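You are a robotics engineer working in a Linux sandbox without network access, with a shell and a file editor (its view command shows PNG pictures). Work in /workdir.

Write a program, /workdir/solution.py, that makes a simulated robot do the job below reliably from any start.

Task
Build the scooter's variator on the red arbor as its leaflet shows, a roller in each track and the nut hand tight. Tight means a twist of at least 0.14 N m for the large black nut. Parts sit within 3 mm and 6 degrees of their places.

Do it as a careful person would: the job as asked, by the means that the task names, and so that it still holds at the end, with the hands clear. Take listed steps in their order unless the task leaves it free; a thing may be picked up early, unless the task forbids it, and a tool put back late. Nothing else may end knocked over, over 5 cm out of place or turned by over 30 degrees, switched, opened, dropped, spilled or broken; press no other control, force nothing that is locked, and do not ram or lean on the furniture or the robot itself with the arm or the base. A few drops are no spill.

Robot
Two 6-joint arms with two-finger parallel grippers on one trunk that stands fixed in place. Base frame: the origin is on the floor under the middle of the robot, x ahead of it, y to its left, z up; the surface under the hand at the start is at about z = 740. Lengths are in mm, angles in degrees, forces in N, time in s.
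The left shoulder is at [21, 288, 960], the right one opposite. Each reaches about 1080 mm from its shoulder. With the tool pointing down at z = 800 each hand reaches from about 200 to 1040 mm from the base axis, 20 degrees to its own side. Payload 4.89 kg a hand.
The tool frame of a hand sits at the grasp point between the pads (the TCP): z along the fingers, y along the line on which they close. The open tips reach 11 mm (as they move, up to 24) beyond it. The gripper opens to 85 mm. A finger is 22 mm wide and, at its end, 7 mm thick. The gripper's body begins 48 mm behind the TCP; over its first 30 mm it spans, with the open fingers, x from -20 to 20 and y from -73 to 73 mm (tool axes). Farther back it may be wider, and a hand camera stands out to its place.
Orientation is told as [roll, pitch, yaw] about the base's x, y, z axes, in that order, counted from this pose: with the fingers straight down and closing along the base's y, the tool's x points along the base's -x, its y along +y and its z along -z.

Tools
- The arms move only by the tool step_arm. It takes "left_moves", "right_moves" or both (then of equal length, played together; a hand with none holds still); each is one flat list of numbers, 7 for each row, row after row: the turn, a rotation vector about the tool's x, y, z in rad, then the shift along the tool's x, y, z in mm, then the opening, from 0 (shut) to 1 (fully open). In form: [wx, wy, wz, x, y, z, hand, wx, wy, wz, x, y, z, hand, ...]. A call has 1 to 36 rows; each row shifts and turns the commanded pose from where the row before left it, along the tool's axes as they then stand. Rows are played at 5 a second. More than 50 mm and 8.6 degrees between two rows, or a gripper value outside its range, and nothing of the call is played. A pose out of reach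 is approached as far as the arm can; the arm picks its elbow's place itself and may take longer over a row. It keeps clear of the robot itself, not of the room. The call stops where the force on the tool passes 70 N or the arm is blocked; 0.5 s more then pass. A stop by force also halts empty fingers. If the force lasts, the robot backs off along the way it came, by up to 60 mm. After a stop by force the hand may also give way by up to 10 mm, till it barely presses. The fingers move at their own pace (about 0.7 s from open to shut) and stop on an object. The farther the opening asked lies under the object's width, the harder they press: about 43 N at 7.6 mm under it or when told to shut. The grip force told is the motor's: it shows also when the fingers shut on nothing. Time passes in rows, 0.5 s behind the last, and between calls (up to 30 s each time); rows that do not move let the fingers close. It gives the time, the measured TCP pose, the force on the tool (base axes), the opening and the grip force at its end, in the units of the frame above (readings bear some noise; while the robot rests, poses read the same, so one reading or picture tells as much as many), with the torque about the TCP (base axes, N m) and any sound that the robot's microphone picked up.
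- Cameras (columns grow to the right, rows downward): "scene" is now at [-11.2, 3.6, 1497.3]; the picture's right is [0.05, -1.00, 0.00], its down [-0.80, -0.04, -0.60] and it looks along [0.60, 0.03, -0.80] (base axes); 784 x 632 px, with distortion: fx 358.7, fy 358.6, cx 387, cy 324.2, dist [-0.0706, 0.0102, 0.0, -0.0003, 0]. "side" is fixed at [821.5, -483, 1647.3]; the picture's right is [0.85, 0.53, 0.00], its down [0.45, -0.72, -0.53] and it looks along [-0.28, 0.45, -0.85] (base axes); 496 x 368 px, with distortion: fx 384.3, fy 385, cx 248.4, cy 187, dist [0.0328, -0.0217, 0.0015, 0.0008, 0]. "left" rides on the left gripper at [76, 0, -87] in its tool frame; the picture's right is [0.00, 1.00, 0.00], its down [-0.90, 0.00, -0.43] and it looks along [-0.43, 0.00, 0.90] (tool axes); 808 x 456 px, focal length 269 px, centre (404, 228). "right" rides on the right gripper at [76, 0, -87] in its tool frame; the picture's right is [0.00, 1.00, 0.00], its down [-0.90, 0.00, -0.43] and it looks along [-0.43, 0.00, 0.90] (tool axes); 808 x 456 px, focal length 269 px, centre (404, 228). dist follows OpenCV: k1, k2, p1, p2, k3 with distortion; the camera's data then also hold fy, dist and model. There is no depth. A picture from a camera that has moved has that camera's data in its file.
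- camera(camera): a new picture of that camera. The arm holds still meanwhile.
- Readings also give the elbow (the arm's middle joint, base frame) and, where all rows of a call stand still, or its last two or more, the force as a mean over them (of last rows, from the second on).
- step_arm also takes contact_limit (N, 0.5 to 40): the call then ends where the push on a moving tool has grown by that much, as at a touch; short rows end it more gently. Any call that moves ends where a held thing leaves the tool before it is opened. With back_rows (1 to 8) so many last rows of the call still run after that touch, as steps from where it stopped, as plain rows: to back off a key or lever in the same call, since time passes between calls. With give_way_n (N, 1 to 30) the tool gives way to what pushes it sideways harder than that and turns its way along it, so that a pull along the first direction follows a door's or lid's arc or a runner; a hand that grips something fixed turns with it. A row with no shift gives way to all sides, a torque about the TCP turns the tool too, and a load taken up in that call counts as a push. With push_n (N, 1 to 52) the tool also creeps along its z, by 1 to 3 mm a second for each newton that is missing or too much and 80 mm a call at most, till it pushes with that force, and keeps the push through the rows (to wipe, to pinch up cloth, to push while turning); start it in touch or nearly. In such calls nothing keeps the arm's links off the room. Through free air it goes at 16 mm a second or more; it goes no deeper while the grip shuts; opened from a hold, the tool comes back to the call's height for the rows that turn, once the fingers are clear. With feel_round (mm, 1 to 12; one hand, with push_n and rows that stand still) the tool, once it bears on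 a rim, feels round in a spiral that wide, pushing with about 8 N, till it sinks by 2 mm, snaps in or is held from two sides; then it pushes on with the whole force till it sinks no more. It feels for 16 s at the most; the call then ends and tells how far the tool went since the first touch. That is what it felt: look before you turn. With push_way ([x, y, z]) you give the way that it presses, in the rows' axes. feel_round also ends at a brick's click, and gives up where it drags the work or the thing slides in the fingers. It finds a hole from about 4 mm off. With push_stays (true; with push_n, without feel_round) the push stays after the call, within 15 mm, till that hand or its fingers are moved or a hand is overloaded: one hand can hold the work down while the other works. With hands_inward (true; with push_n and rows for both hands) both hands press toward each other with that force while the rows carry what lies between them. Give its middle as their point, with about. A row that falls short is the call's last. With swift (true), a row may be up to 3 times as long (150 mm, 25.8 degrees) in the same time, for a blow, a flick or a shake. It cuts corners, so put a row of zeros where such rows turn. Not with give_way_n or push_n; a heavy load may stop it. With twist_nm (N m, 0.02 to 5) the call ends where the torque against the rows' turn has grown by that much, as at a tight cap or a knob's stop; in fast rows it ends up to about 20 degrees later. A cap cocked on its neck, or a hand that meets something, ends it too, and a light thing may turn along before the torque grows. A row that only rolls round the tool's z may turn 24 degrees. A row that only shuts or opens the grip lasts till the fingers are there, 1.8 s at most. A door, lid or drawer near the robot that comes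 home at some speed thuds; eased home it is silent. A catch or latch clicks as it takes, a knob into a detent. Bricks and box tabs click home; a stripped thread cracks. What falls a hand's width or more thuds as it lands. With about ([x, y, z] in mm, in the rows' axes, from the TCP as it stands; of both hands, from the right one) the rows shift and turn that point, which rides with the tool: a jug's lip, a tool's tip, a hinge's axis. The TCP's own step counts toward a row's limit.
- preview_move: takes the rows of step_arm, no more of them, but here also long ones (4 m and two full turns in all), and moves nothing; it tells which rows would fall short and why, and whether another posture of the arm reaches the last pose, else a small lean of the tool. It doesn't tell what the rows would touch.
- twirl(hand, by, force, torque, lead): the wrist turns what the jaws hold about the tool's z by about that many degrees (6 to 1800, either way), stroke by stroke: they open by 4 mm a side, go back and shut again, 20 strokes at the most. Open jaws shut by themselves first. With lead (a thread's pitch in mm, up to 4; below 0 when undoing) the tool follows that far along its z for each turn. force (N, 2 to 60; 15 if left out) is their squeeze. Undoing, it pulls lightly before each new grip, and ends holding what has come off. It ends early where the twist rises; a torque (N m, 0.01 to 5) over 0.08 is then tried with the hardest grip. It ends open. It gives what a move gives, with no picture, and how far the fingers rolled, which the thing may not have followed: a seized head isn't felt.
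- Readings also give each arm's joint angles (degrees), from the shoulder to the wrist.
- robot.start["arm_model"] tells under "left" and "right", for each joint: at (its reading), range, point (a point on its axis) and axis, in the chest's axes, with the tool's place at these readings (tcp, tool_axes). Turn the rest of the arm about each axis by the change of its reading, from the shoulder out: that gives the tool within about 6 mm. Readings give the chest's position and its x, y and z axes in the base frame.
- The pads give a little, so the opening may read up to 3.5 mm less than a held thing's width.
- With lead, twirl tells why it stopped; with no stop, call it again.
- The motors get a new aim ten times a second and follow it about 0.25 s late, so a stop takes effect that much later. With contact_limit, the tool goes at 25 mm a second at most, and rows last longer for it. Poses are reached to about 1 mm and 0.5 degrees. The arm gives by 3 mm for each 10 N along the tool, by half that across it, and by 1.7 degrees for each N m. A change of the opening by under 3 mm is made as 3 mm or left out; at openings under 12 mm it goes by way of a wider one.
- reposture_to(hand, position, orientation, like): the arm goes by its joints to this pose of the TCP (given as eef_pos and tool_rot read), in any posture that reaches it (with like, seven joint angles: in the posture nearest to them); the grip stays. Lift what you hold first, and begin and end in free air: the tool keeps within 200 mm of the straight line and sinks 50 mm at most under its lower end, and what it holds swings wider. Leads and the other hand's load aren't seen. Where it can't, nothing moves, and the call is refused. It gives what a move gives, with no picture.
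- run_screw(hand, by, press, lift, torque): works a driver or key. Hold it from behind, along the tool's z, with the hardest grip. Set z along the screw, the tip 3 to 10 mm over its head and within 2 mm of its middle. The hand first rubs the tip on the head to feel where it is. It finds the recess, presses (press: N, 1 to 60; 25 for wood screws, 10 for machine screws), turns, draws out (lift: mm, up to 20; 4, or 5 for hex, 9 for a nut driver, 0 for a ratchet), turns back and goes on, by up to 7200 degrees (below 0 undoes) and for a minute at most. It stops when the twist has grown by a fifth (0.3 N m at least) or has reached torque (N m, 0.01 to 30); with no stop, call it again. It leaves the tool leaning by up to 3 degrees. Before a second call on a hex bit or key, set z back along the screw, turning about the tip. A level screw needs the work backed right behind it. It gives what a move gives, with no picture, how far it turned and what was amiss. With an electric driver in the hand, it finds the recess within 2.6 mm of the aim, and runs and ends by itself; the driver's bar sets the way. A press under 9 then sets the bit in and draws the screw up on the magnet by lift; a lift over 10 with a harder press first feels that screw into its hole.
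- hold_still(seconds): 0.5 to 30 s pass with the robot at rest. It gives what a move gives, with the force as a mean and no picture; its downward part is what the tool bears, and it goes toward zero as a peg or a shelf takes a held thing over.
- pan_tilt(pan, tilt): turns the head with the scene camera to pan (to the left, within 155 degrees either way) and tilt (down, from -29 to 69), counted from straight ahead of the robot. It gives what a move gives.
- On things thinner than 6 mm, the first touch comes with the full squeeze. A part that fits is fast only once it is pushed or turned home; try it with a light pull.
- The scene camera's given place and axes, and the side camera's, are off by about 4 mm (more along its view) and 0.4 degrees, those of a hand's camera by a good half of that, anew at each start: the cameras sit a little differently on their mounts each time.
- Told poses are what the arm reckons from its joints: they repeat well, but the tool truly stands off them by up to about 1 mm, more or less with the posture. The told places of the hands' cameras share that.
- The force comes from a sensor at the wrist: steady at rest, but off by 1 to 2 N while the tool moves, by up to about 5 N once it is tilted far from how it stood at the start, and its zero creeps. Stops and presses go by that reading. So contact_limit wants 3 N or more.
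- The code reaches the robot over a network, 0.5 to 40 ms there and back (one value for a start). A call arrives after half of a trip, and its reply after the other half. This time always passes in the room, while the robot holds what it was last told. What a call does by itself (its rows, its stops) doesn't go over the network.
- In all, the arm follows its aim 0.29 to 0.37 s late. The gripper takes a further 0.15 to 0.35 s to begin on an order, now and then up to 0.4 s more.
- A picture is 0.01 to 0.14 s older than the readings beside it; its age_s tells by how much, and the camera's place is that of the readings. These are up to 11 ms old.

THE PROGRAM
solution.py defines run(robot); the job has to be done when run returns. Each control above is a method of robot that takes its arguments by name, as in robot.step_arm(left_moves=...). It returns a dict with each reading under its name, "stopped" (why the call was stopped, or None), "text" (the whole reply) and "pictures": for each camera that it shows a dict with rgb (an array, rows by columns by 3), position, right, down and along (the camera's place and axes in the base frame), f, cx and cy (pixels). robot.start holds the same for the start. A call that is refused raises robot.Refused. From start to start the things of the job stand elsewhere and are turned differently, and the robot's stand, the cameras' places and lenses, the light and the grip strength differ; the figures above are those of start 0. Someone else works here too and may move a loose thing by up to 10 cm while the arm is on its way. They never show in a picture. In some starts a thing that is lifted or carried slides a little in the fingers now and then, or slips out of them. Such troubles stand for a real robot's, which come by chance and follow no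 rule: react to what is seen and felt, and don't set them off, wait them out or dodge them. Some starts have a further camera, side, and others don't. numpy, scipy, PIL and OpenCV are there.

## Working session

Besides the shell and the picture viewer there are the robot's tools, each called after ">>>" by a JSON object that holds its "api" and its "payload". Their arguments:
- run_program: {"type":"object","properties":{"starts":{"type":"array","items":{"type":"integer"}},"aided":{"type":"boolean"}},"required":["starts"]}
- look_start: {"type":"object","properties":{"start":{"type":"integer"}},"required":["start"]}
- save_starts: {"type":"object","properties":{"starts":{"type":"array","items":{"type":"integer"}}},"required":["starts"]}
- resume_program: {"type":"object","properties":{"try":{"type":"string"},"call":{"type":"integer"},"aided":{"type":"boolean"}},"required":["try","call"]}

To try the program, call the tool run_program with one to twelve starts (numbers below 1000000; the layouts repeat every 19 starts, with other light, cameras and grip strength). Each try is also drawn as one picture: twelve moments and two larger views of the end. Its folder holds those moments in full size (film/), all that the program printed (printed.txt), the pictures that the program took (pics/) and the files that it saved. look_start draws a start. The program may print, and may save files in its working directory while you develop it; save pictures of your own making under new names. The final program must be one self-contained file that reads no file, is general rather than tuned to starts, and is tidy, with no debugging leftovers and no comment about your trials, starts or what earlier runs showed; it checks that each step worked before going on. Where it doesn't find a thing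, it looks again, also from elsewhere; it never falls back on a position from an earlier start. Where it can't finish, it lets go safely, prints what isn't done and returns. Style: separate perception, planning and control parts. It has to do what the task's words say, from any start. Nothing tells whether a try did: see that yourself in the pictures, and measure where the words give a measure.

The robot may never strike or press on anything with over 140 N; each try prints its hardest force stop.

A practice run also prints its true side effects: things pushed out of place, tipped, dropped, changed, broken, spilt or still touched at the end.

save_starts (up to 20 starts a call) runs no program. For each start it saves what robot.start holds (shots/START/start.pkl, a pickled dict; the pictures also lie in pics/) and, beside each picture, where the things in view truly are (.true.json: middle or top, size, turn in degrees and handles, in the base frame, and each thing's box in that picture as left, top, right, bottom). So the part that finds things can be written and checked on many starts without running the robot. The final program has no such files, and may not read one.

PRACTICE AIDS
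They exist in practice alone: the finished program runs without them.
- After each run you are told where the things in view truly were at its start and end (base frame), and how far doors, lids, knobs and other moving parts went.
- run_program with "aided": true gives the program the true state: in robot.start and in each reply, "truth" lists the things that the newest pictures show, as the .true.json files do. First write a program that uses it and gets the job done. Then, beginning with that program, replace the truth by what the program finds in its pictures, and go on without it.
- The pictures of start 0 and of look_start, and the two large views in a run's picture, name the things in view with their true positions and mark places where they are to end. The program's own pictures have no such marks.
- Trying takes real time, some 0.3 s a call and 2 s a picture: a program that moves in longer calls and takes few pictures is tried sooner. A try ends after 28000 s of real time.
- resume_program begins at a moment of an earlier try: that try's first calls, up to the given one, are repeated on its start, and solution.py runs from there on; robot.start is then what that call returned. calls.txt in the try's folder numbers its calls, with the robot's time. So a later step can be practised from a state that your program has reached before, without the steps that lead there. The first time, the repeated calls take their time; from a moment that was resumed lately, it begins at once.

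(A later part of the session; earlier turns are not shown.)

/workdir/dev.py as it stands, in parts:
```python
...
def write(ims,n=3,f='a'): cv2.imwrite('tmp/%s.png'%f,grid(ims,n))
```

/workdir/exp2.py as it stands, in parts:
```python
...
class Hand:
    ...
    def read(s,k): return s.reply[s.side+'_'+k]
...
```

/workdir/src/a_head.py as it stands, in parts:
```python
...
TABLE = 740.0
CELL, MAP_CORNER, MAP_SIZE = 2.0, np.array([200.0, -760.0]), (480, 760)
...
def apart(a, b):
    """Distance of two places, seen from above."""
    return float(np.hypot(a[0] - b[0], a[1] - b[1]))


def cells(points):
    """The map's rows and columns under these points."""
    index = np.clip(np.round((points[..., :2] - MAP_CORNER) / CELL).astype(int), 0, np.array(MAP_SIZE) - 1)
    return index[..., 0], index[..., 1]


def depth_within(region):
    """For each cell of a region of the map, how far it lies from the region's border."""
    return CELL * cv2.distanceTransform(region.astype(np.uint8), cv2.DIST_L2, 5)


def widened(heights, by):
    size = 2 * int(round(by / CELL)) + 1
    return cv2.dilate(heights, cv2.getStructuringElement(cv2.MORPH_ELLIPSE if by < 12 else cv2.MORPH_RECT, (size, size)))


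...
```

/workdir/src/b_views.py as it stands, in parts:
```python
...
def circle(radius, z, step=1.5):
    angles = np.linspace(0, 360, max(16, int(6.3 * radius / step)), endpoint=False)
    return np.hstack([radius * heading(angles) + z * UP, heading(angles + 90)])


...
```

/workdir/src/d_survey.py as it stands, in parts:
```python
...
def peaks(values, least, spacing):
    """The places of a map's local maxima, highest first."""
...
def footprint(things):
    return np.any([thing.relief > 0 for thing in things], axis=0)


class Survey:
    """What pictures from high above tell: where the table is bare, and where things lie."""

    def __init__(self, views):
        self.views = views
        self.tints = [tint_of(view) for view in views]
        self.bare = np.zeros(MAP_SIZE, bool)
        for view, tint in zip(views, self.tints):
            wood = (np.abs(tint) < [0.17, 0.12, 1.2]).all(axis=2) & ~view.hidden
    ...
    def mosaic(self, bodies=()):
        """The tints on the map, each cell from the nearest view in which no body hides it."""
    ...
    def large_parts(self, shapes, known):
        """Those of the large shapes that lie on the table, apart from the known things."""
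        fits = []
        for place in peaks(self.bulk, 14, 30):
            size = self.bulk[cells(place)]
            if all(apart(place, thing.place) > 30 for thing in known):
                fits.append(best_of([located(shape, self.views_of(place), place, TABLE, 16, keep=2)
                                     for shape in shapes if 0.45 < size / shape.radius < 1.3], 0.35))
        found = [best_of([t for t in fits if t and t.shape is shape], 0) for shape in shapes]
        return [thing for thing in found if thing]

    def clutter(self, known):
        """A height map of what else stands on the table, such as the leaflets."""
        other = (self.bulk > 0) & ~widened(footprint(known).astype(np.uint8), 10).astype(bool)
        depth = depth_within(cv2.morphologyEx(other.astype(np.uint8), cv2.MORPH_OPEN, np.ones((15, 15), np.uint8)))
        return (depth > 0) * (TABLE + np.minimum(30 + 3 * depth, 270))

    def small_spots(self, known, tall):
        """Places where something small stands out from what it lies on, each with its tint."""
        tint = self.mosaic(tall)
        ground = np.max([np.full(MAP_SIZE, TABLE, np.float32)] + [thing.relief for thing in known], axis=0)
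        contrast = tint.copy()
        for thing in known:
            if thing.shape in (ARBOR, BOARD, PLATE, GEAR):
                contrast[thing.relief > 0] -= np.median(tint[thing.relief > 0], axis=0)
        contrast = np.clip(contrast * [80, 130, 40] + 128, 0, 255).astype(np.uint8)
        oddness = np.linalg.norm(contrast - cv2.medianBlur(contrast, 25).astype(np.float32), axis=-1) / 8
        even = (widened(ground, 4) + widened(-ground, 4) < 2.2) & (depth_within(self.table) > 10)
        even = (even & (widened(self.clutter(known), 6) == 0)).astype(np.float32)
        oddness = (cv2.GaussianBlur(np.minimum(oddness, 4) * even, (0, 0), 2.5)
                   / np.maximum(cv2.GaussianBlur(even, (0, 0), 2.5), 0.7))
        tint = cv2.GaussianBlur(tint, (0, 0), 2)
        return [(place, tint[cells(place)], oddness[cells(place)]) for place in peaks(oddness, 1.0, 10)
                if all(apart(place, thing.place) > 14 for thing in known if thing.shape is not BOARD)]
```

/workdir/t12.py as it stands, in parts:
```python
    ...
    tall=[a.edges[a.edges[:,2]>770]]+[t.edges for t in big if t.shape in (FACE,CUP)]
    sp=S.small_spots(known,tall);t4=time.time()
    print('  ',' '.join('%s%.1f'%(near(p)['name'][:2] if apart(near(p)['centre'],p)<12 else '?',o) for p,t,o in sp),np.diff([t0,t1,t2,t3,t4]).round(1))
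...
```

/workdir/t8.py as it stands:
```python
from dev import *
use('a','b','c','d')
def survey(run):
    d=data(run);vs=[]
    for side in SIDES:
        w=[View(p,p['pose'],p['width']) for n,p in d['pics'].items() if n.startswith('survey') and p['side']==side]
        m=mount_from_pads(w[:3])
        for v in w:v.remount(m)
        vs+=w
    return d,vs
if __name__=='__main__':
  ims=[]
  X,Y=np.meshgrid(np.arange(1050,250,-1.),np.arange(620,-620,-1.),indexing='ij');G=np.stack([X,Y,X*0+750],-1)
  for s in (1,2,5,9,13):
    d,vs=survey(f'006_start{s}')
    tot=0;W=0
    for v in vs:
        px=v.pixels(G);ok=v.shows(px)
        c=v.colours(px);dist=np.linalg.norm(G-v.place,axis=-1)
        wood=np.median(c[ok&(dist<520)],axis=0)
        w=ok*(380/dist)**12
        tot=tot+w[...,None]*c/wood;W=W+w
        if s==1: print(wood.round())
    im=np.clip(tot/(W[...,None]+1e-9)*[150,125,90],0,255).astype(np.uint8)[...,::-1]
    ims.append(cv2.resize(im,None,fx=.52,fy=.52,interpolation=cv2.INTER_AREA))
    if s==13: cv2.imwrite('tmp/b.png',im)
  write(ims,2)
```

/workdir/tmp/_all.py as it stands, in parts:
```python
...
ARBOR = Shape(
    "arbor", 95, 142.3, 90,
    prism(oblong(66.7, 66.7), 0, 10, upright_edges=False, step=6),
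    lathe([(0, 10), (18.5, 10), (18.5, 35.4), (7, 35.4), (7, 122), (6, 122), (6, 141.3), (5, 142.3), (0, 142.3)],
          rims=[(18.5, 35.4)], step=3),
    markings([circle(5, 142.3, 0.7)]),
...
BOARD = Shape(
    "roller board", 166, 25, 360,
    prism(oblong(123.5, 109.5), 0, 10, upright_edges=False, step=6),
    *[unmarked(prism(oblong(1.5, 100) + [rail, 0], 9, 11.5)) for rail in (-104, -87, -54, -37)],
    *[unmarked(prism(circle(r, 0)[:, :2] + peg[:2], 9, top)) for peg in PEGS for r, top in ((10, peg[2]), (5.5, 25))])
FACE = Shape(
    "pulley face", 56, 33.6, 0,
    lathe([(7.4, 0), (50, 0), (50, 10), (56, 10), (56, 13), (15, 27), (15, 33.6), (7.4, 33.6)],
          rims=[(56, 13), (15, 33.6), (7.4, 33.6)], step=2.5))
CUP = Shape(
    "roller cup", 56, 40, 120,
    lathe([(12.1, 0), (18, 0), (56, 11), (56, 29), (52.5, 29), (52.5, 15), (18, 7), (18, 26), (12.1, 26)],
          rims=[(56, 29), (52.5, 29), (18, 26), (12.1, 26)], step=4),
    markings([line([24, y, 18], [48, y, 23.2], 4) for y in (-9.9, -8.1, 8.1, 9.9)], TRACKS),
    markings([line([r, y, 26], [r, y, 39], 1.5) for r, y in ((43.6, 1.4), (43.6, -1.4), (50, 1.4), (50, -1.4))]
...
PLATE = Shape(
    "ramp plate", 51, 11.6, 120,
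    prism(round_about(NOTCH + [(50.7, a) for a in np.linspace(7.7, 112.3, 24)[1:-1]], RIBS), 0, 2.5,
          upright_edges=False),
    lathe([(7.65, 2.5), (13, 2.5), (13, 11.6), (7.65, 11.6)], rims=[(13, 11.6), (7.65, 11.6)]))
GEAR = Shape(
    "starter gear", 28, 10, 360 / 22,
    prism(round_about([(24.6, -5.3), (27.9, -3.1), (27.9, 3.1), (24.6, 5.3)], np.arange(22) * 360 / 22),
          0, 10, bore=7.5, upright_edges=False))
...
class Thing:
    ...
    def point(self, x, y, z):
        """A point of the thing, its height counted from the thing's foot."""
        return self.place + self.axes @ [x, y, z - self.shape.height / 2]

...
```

View /workdir/tmp/a.png

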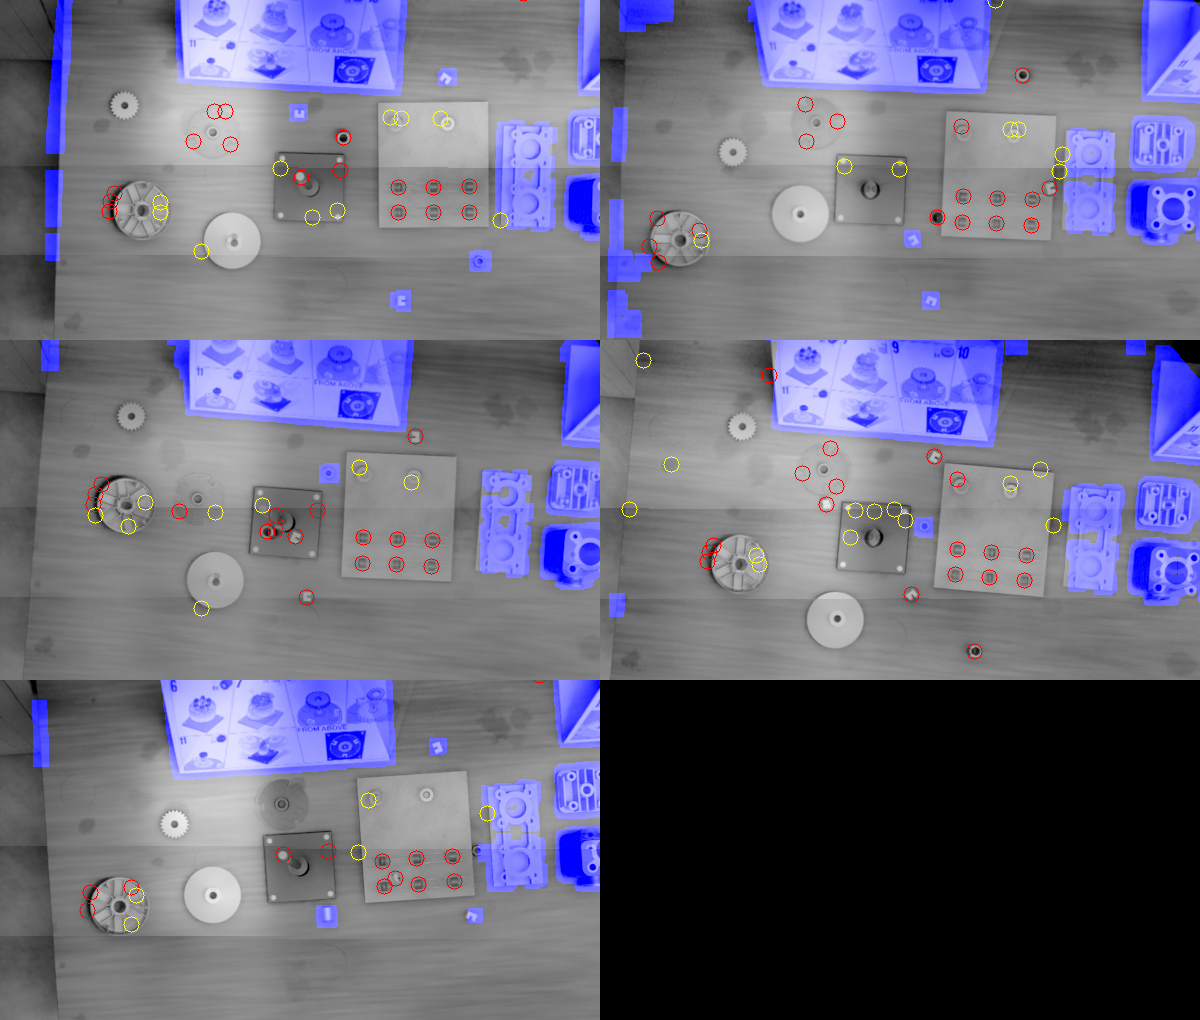

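```bash
cd /workdir && python - <<'E'
s=open('src/d_survey.py').read()
def rep(a,b):
    global s
    assert s.count(a)==1,(a,s.count(a))
    s=s.replace(a,b)
a=s.index('    def clutter(')
s=s[:a]+'''    def clutter(self, known):
        """A height map of what else stands on the table, such as the leaflets."""
        explained = depth_within(~footprint(known)) < 10
        depth = depth_within(self.table & ~self.bare & ~explained)
        return (depth > 3) * (TABLE + np.minimum(4 * depth, 270))

    def small_spots(self, known):
        """Places where something small stands out from what it lies on, each with its tint."""
        flats = [thing for thing in known if thing.shape in (ARBOR, BOARD, PLATE, GEAR) and thing.foot < TABLE + 20]
        tint = self.mosaic([body for thing in known for body in tall_bodies(thing)])
        contrast, ground = tint.copy(), np.zeros(MAP_SIZE, np.float32)
        for thing in flats:
            contrast[thing.relief > 0] -= np.median(tint[thing.relief > 0], axis=0)
            ground = np.maximum(ground, thing.relief)
        contrast = np.clip(contrast * [80, 130, 40] + 128, 0, 255).astype(np.uint8)
        oddness = np.linalg.norm(contrast - cv2.medianBlur(contrast, 25).astype(np.float32), axis=-1) / 8
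        bulky = depth_within(self.clutter(known) < TABLE + 100) < 30
        even = ((widened(ground, 4) + widened(-ground, 4) < 3) & (depth_within(self.table) > 10) & ~bulky)
        even = even.astype(np.float32)
        oddness = (cv2.GaussianBlur(np.minimum(oddness, 4) * even, (0, 0), 2.5)
                   / np.maximum(cv2.GaussianBlur(even, (0, 0), 2.5), 0.7))
        tint = cv2.GaussianBlur(tint, (0, 0), 2)
        return [(place, tint[cells(place)], oddness[cells(place)]) for place in peaks(oddness, 1.0, 10)
                if all(apart(place, thing.place) > 14 for thing in known if thing.shape is not BOARD)]
'''
rep('''class Survey:''','''def tall_bodies(thing):
    """Cylinders round the parts of a thing that hide the table behind them."""
    if thing.shape is ARBOR:
        cylinders = [(22, 10, 38), (12, 10, 147)]
    elif thing.shape in (FACE, CUP):
        cylinders = [(60, 0, thing.shape.height - 6)]
    else:
        cylinders = []
    return [np.vstack([circle(r, z, 8)[:, :3] for z in heights]) + thing.point(0, 0, 0) for r, *heights in cylinders]


class Survey:''')
rep("if 0.45 < size / shape.radius < 1.3], 0.35))","if 0.45 < size / shape.radius < 1.3], 0.28))")
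open('src/d_survey.py','w').write(s)
s=open('t12.py').read()
rep("S.small_spots(known,tall)","S.small_spots(known)")
open('t12.py','w').write(s)
E
python t12.py | grep -v arbor
```

```text
   st3.8 bl3.7 bl3.7 bl3.7 bl3.7 bl3.6 bl3.6 ?3.5 ?3.4 cr3.3 ?3.3 cr3.2 ?3.2 cr3.1 ?3.1 ?3.0 ?2.9 ?2.9 ?2.7 ?2.5 ?2.5 ?2.4 ?2.4 ?2.4 ?2.2 ?2.2 ?2.2 ?2.2 ?2.2 ?2.1 ?2.0 ?2.0 ?1.9 ?1.8 ?1.8 ?1.8 ?1.8 ?1.7 ?1.7 ?1.7 ?1.6 ?1.5 ?1.5 ?1.4 ?1.4 ?1.4 ?1.3 ?1.3 ?1.3 ?1.3 ?1.3 ?1.3 ?1.2 ?1.2 ?1.2 ?1.2 ?1.1 ?1.1 ?1.1 ?1.1 ?1.1 ?1.1 ?1.1 ?1.0 ?1.0 ?1.0 ?1.0 [0.7 2.8 7.6 1. ]
   ?3.7 st3.7 bl3.7 bl3.7 bl3.6 bl3.6 bl3.6 bl3.6 ?3.5 ?3.4 cr3.4 cr3.3 cr3.2 ?3.0 ?2.9 ?2.8 ?2.8 ?2.7 ?2.6 ?2.6 ?2.5 ?2.5 ?2.4 ?2.2 ?2.2 ?2.2 ?2.2 ?2.1 ?2.1 ?1.9 ?1.9 ?1.9 ?1.8 ?1.8 ?1.8 ?1.7 ?1.7 ?1.7 ?1.7 ?1.6 ?1.5 ?1.5 ?1.5 ?1.5 ?1.4 ?1.4 ?1.4 ?1.4 ?1.3 ?1.2 ?1.2 ?1.2 ?1.1 ?1.1 ?1.1 ?1.0 ?1.0 ?1.0 [0.7 2.  6.9 0.8]
   st3.7 bl3.7 bl3.7 bl3.7 cr3.7 bl3.6 st3.6 bl3.6 bl3.6 ?3.6 ?3.5 ?3.5 cr3.1 ?3.1 ?3.0 ?2.9 ?2.9 ?2.8 cr2.8 ?2.8 ?2.7 ?2.6 ?2.6 ?2.5 ?2.3 ?2.3 ?2.2 ?2.2 ?2.2 ?2.1 ?2.1 ?1.9 ?1.9 ?1.7 ?1.6 ?1.6 ?1.6 ?1.5 ?1.5 ?1.5 ?1.5 ?1.4 ?1.3 ?1.3 ?1.3 ?1.2 ?1.2 ?1.1 ?1.1 ?1.1 ?1.1 ?1.1 ?1.1 ?1.1 ?1.0 ?1.0 ?1.0 [0.7 2.8 7.1 0.7]
   bl3.8 bl3.8 bl3.7 bl3.6 bl3.6 bl3.6 ?3.5 st3.5 ?3.5 ?3.4 cr3.4 ?3.3 ?3.3 ?3.3 cr3.2 cr3.2 ?3.1 ?3.1 ?3.1 ?3.0 ?3.0 ?3.0 ?2.7 ?2.7 ?2.6 ?2.5 ?2.5 ?2.4 ?2.4 ?2.3 ?2.3 ?2.2 ?2.2 ?2.2 ?2.0 ?1.9 ?1.9 ?1.9 ?1.8 ?1.8 ?1.7 ?1.5 ?1.5 ?1.4 ?1.3 ?1.3 ?1.3 ?1.3 ?1.2 ?1.2 ?1.2 ?1.2 ?1.2 ?1.2 ?1.2 ?1.2 ?1.1 ?1.1 ?1.1 ?1.1 ?1.1 ?1.1 ?1.1 ?1.1 ?1.0 ?1.0 ?1.0 ?1.0 [0.7 2.  7.6 0.7]
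   bl3.8 bl3.8 bl3.7 bl3.7 bl3.7 bl3.6 ?3.6 st3.5 ?3.5 ?3.5 ?3.5 cr3.4 ?3.4 ?3.2 ?3.1 ?3.1 cr3.1 cr3.1 ?3.0 ?3.0 ?2.8 ?2.8 ?2.8 ?2.7 ?2.6 ?2.6 ?2.6 ?2.6 ?2.6 ?2.5 ?2.4 ?2.3 ?2.3 ?2.2 ?2.1 ?2.0 ?1.9 ?1.9 ?1.9 ?1.9 ?1.8 ?1.8 ?1.8 ?1.8 ?1.7 ?1.6 ?1.6 ?1.6 ?1.6 ?1.6 ?1.5 ?1.4 ?1.4 ?1.3 ?1.3 ?1.3 ?1.2 ?1.2 ?1.2 ?1.2 ?1.2 ?1.1 ?1.1 ?1.1 ?1.0 [0.6 2.6 6.4 0.8]
```

View /workdir/tmp/a.png

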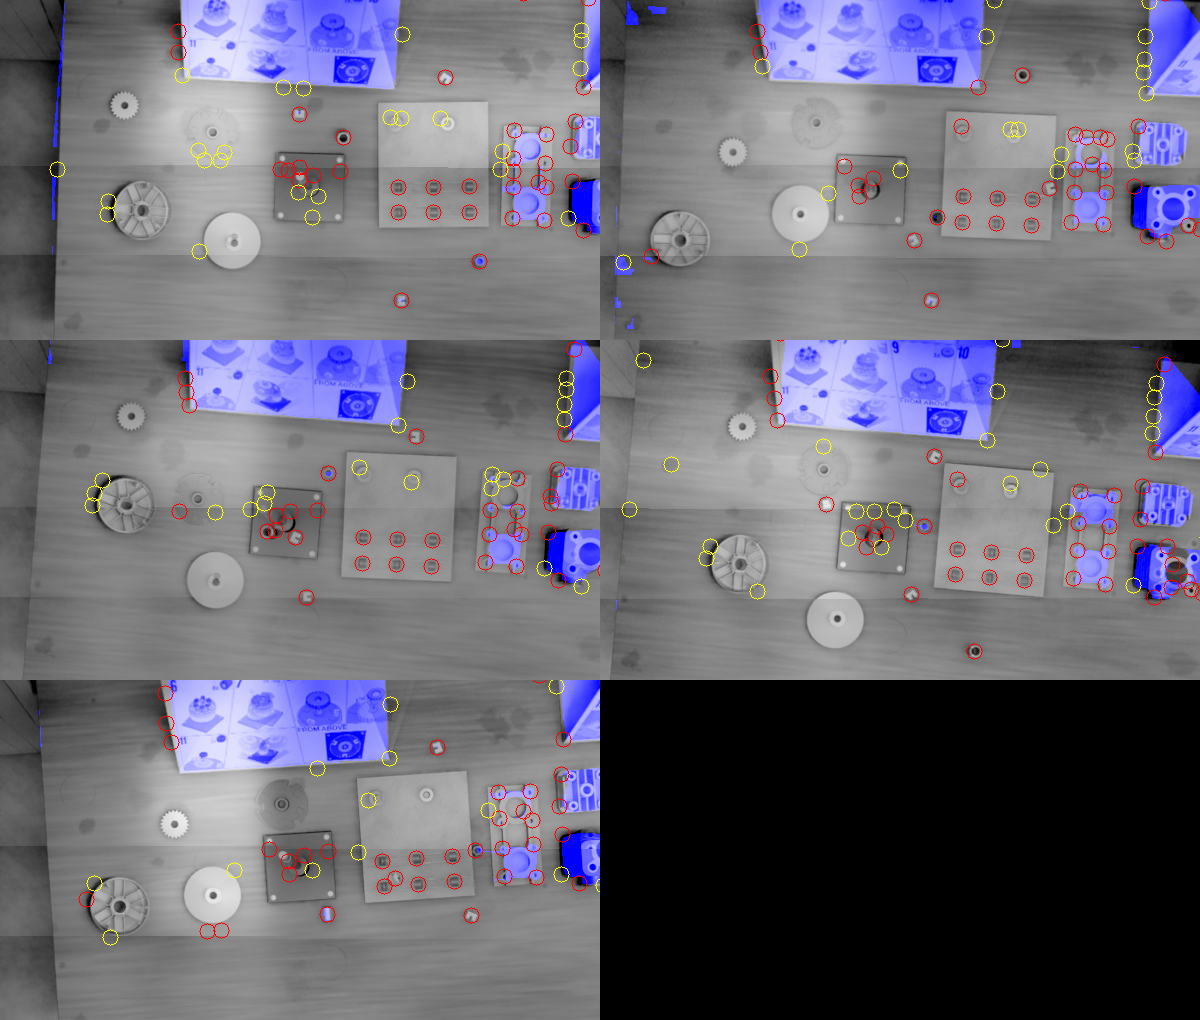

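```bash
cd /workdir && for r in 013 017; do awk '/^def in_hand/{f=1;getline;next} f' runs/${r}_start0/solution.py; done; grep -E "^#" runs/017_start0/printed.txt | cut -c1-130 | tail -32
```

```text
def run(robot):
    L,R=restore(robot,'010_start0/state_rollers.pkl')
    aR=Thing(ARBOR,*STATE['arbor']['right']);cR=aR.point(0,0,142.3)
    aL=Thing(ARBOR,*STATE['arbor']['left']);c=aL.point(0,0,142.3)
    cup=Thing(CUP,*STATE['cupR'])
    for k,(x,y) in enumerate([(542,-177),(536,-247),(531,-317),(592,-181),(586,-251),(581,-321)]):
        r=find(R,ROLLER,[x,y],750,820,rests=ROLLER.rests[1:])
        yaw=wrap(bearing(r.axes[:,2])+90,180)
        rel,rel2=pick(R,r,r.place+UP*0.5,14,yaw,lift=30)
        for it in range(2):
            a=cup.yaw+TRACKS[k]
            yaw=wrap(a,180) if it==0 else yaw+wrap(a-yaw,180)
            g=pose_for(rel2,[*(cup.place[:2]+31*heading(a)[:2]),812+19],yaw)
            if it==0:
                R.go(shifted(g,UP*35),z=920);cup=turned(cup,[R.look('hover%d'%k)],covers=[aR,in_hand(R,ROLLER,rel2)]);say('cup',cup);print(trs('cup'))
        R.move(shifted(g,UP*18));R.move(at_height(g,834.6+24.1),mm=2,contact_limit=4);R.log('put',g[2].round(1))
        R.rest(3,19);R.up(920)
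    R.go(make_pose([*cR[:2],910]));R.look('rollers_on')
    print([(np.hypot(*(np.array(t['centre'][:2])-cR[:2])).round(1),t['centre'][2],t['yaw'],t['tilt']) for t in tr('roller w') if t['centre'][2]>800])
    park(R)
    L.go(make_pose([*c[:2],910]));cup=turned(cup,[L.look('cupL')],covers=[aL]);say('cup',cup)
    STATE['cup']=place(cup)
    keep('plate',[L,R])
    p=find(L,PLATE,[696,192],740,850,name='plate')
    yaw=wrap(p.yaw-cup.yaw,120)
    rel,rel2=pick(L,p,p.point(0,0,4.5),26,yaw,name='plate_held')
    yaw=L.aim[3]+wrap(cup.yaw-in_hand(L,PLATE,rel2).yaw,120)
    STATE['rel']=rel2
    g=pose_for(rel2,[c[0],c[1],882.3+5.8+6],yaw)
    L.go(g,z=g[2]+20);L.move(at_height(g,888),mm=4,contact_limit=5);L.log('ins');L.look('plate_in0');keep('plate_in',[L,R])
    L.move(at_height(g,865),mm=2,contact_limit=5);L.log('ins');L.look('plate_in1');print(trs('plate'),trs('cup'))
    L.rest(3,38);L.up(910);L.look('plate_on');print(trs('plate'),trs('cup'))
    L.move(make_pose([c[0],c[1],910],-100));L.look('plate_on1');L.move(make_pose([c[0],c[1],910],100));L.look('plate_on2')
    keep('slides',[L,R])
    save()
def run(robot):
    L,R=restore(robot,'010_start0/state_rollers.pkl')
    A={s:Thing(ARBOR,*STATE['arbor'][s]) for s in SIDES}
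    aL=A['left'];c=aL.point(0,0,142.3);cR=A['right'].point(0,0,142.3)
    cup=Thing(CUP,*STATE['cupR'])
    park(R)
    L.go(make_pose([*c[:2],910]));cup=turned(cup,[L.look('cupL')],covers=[aL]);say('cup',cup)
    p=find(L,PLATE,[696,192],740,850,name='plate')
    yaw=wrap(p.yaw-cup.yaw,120)
    rel,rel2=pick(L,p,p.point(0,0,4.5),26,yaw,name='plate_held')
    yaw=L.aim[3]+wrap(cup.yaw-in_hand(L,PLATE,rel2).yaw,120)
    g=pose_for(rel2,[c[0],c[1],882.3+5.8+6],yaw)
    L.go(g,z=g[2]+20);L.move(at_height(g,865),mm=3,contact_limit=5);L.log('ins')
    L.rest(3,38);L.up(910)
    plate=Thing(PLATE,np.array([592,-8,846.8]),cup.axes)
    for k,(H,x,y,z) in enumerate([(L,584,117,740),(L,699,6,740),(R,671,-226,750)]):
        if H is R: park(L)
        s=find(H,SLIDE,[x,y],z,z+110,rests=SLIDE.rests[:1],yaw=[-90,-180,-30][k])
        rel,rel2=pick(H,s,s.point(0,0,9.5),19,[s.yaw-180,s.yaw-180,s.yaw][k],name='slide_held%d'%k,lift=30)
        def seat(t):
            a=t.yaw+RIBS[k]
            off=in_hand(H,SLIDE,rel2).yaw-H.pose[3]
            yaw=wrap(a-off+(50 if H is L else -25))-(50 if H is L else -25)
            return pose_for(rel2,[*(t.place+43.1*heading(a))[:2],841.3+2.5-7.8+8.75],yaw)
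        H.go(shifted(seat(plate),UP*25),z=920);v=H.look('hover%d'%k);held=in_hand(H,SLIDE,rel2)
        plate=turned(plate,[v],covers=[A[H.side],held],r=1);say('plate',plate)
        cup=turned(cup,[v],covers=[A[H.side],held,plate],span=6);say('cup',cup);print(trs('plate'),trs('cup'))
        g=seat(cup);H.move(shifted(g,UP*18));H.move(shifted(g,UP*9.5),mm=2,contact_limit=4);H.log('rib',g.round(1))
        g=seat(plate);H.move(shifted(g,UP*9.5),mm=1,contact_limit=6);H.move(shifted(g,-UP*3),mm=2,contact_limit=4);H.log('put',g.round(1));H.look('slide_in%d'%k);print(near_truth(g[:3]-UP*24))
        H.rest(3,26);H.up(920);H.look('slide_on%d'%k);print(near_truth(g[:3]-UP*24),trs('plate'),trs('cup'))
    w=find(R,WASHER,[711,-289],758.5,830,name='washer');park(R)
    t=find(L,GEAR,[843,303],740,840,name='gear',yaw=-30)
    rel,rel2=pick(L,t,t.point(0,0,2.5),56,0,name='gear_held')
    thread(L,rel2,c,10,870,name='gear_in');L.rest(3,66);L.up(920);L.look('gear_on');print(trs('gear'));park(L)
    rel,rel2=pick(R,w,w.point(0,0,0.3),27,0,name='washer_held',squeeze=4)
    thread(R,rel2,cR,3,880,name='washer_in');R.rest(3,38);R.up(920);R.look('washer_on');print(trs('washer'))
    n=find(R,NUT,[451,-79],740,820,name='nut',rests=NUT.rests[:1])
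    rel,rel2=pick(R,n,n.point(0,0,3),19,wrap(n.yaw,60),name='nut_held')
    STATE['rel']=rel2
    g=pose_for(rel2,[cR[0],cR[1],882.3+6+6],0);R.go(g,z=g[2]+20);R.look('nut_over')
    keep('nut',[L,R])
    R.move(shifted(g,-UP*14),mm=2,contact_limit=4);R.log('nut');R.look('nut_in')
    for i in range(3):
        R.reply=robot.twirl(hand='right',by=900,force=20,torque=0.25,lead=1.75);R.log('twirl');print([(k,v) for k,v in R.reply.items() if k not in robot.start and k!='truth'])
    R.aim=R.pose
    R.up(920);R.look('done');print(trs('nut'))
    save()
#198 lifted l [696.1, 192.2, 828.8, 22.4, -0.3, 0.3] F [0.2, 0.0, -2.8] T [0.01, 0.05, 0.01] w 26.6 35.6 
#204 ins l [591.3, -8.2, 870.1, 0.0, -0.1, 0.1] F [-0.2, 0.2, -1.9] T [-0.02, -0.02, 0.02] w 26.6 35.5 stopped in row 18 (left han
#219 down l [584.7, 116.7, 772.6, -94.9, -0.1, 0.1] F [0.2, -0.1, -0.2] T [0.0, 0.03, 0.03] w 33.3 0.0 
#220 shut l [584.9, 116.9, 773.4, -94.9, 0.0, 0.1] F [-0.1, 0.6, 2.7] T [-0.06, 0.03, 0.03] w 18.9 42.9 
#222 lifted l [584.8, 116.8, 803.0, -94.9, -0.1, 0.1] F [0.1, -0.6, -0.5] T [0.08, 0.01, 0.0] w 18.9 42.8 
#231 rib [ 617.2   25.8  869.7 -126.7    0.     0. ] l [617.9, 26.3, 879.0, -126.9, 0.4, 0.2] F [-0.6, 0.3, -0.1] T [-0.04, -0.08,
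#233 put [ 618.    24.7  869.7 -128.5    0.     0. ] l [618.8, 25.0, 867.9, -128.5, 0.4, 0.2] F [-0.3, 0.2, 0.5] T [-0.04, -0.03, 
#252 down l [699.9, 6.5, 772.9, -152.7, 0.3, 0.0] F [0.3, 0.2, -0.1] T [-0.03, 0.05, 0.03] w 33.3 0.1 
#253 shut l [699.9, 6.5, 772.9, -152.7, 0.3, 0.0] F [0.2, 0.7, 0.4] T [-0.09, 0.04, 0.03] w 18.9 30.4 
#255 lifted l [699.6, 6.7, 802.8, -152.7, 0.3, 0.0] F [-0.1, 0.7, -0.6] T [-0.11, 0.0, 0.01] w 18.9 30.5 
#264 rib [547.8  -6.4 869.4  -3.5   0.    0. ] l [547.9, -6.6, 882.7, -3.7, -0.1, 0.3] F [-0.2, 0.9, 0.5] T [-0.13, -0.06, 0.02] w
#266 put [546.5  -1.7 869.4 -10.9   0.    0. ] l [547.5, -2.8, 881.8, -10.4, 0.0, 0.0] F [-0.3, -0.2, 2.1] T [0.0, 0.05, 0.02] w 1
#287 down r [669.8, -225.1, 782.9, -50.1, -0.1, 0.0] F [0.5, 0.8, -0.2] T [-0.1, 0.07, 0.01] w 32.6 0.1 
#288 shut r [669.8, -225.1, 783.0, -50.1, -0.1, 0.0] F [0.2, 0.7, -0.2] T [-0.1, 0.02, 0.01] w 18.9 32.9 
#290 lifted r [669.8, -225.2, 813.2, -50.1, -0.1, 0.0] F [1.0, 1.2, -0.9] T [-0.17, 0.16, -0.04] w 18.9 32.6 
#299 rib [608.2 -48.1 869.3 -67.8   0.    0. ] r [607.7, -47.7, 878.6, -67.6, -0.2, 0.0] F [0.5, 0.4, 0.0] T [-0.05, 0.07, -0.01] 
#301 put [604.8 -49.2 869.3 -71.6   0.    0. ] r [603.6, -49.0, 867.5, -71.5, -0.2, 0.1] F [0.4, 0.8, 1.2] T [-0.1, 0.06, -0.01] w
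#330 down l [844.0, 302.7, 762.5, -0.3, -0.1, 0.2] F [0.0, 0.3, -0.5] T [-0.04, 0.01, 0.03] w 69.6 0.1 
#331 shut l [844.0, 302.7, 762.6, -0.3, -0.1, 0.2] F [0.0, 0.3, 0.1] T [-0.03, 0.02, 0.03] w 55.1 38.2 
#333 lifted l [843.5, 302.6, 822.6, -0.3, -0.1, 0.2] F [0.1, 1.2, -3.0] T [-0.18, 0.01, 0.0] w 55.1 38.2 
#339 ins l [591.8, -7.8, 879.2, -0.3, 0.0, 0.2] F [-0.8, 0.2, -2.2] T [-0.08, 0.05, 0.02] w 54.0 33.2 stopped in row 11 (left hand
#352 down r [710.9, -287.5, 781.6, 0.3, 0.1, 0.0] F [0.3, 0.2, 0.6] T [-0.03, 0.04, 0.0] w 41.1 0.1 
#353 shut r [710.9, -287.5, 781.6, 0.3, 0.1, 0.0] F [0.1, 0.5, 0.4] T [-0.06, 0.02, 0.0] w 26.6 20.6 
#355 lifted r [710.7, -287.6, 841.7, 0.3, 0.1, 0.0] F [1.1, 0.7, -1.2] T [-0.08, 0.17, -0.04] w 26.6 20.7 
#361 ins r [590.8, -7.3, 890.8, 0.3, 0.1, 0.0] F [1.0, 1.0, 0.6] T [-0.1, 0.08, -0.03] w 26.3 19.1 stopped in row 8 (right hand): 
#380 down r [450.8, -79.6, 766.1, 2.3, 0.1, 0.0] F [0.9, 0.5, -0.2] T [-0.05, 0.15, -0.02] w 33.7 0.1 
#381 shut r [450.8, -79.6, 766.2, 2.3, 0.1, 0.0] F [0.7, 0.6, 0.0] T [-0.07, 0.12, -0.01] w 18.9 33.1 
#383 lifted r [450.6, -79.8, 826.3, 2.3, 0.1, 0.0] F [0.6, 1.2, -0.7] T [-0.17, 0.09, -0.05] w 18.9 33.2 
#391 nut r [590.7, -8.1, 901.0, 0.2, -0.1, 0.0] F [0.4, 0.9, -0.1] T [-0.12, 0.08, 0.0] w 18.9 32.8 
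#393 twirl r [591.2, -8.4, 899.1, 0.3, -0.4, 0.8] F [0.2, 1.2, -0.3] T [-0.16, 0.06, -0.02] w 29.2 0.0 
#393 twirl r [590.7, -8.4, 898.0, 6.2, -0.8, 0.8] F [0.3, 0.4, -0.6] T [-0.07, 0.08, -0.03] w 29.2 0.0 the twist at the wrist rose
#393 twirl r [590.7, -8.4, 898.1, 26.4, -1.1, 0.4] F [0.1, 0.5, -0.4] T [-0.06, 0.04, -0.02] w 29.2 0.2 the twist at the wrist ros
```

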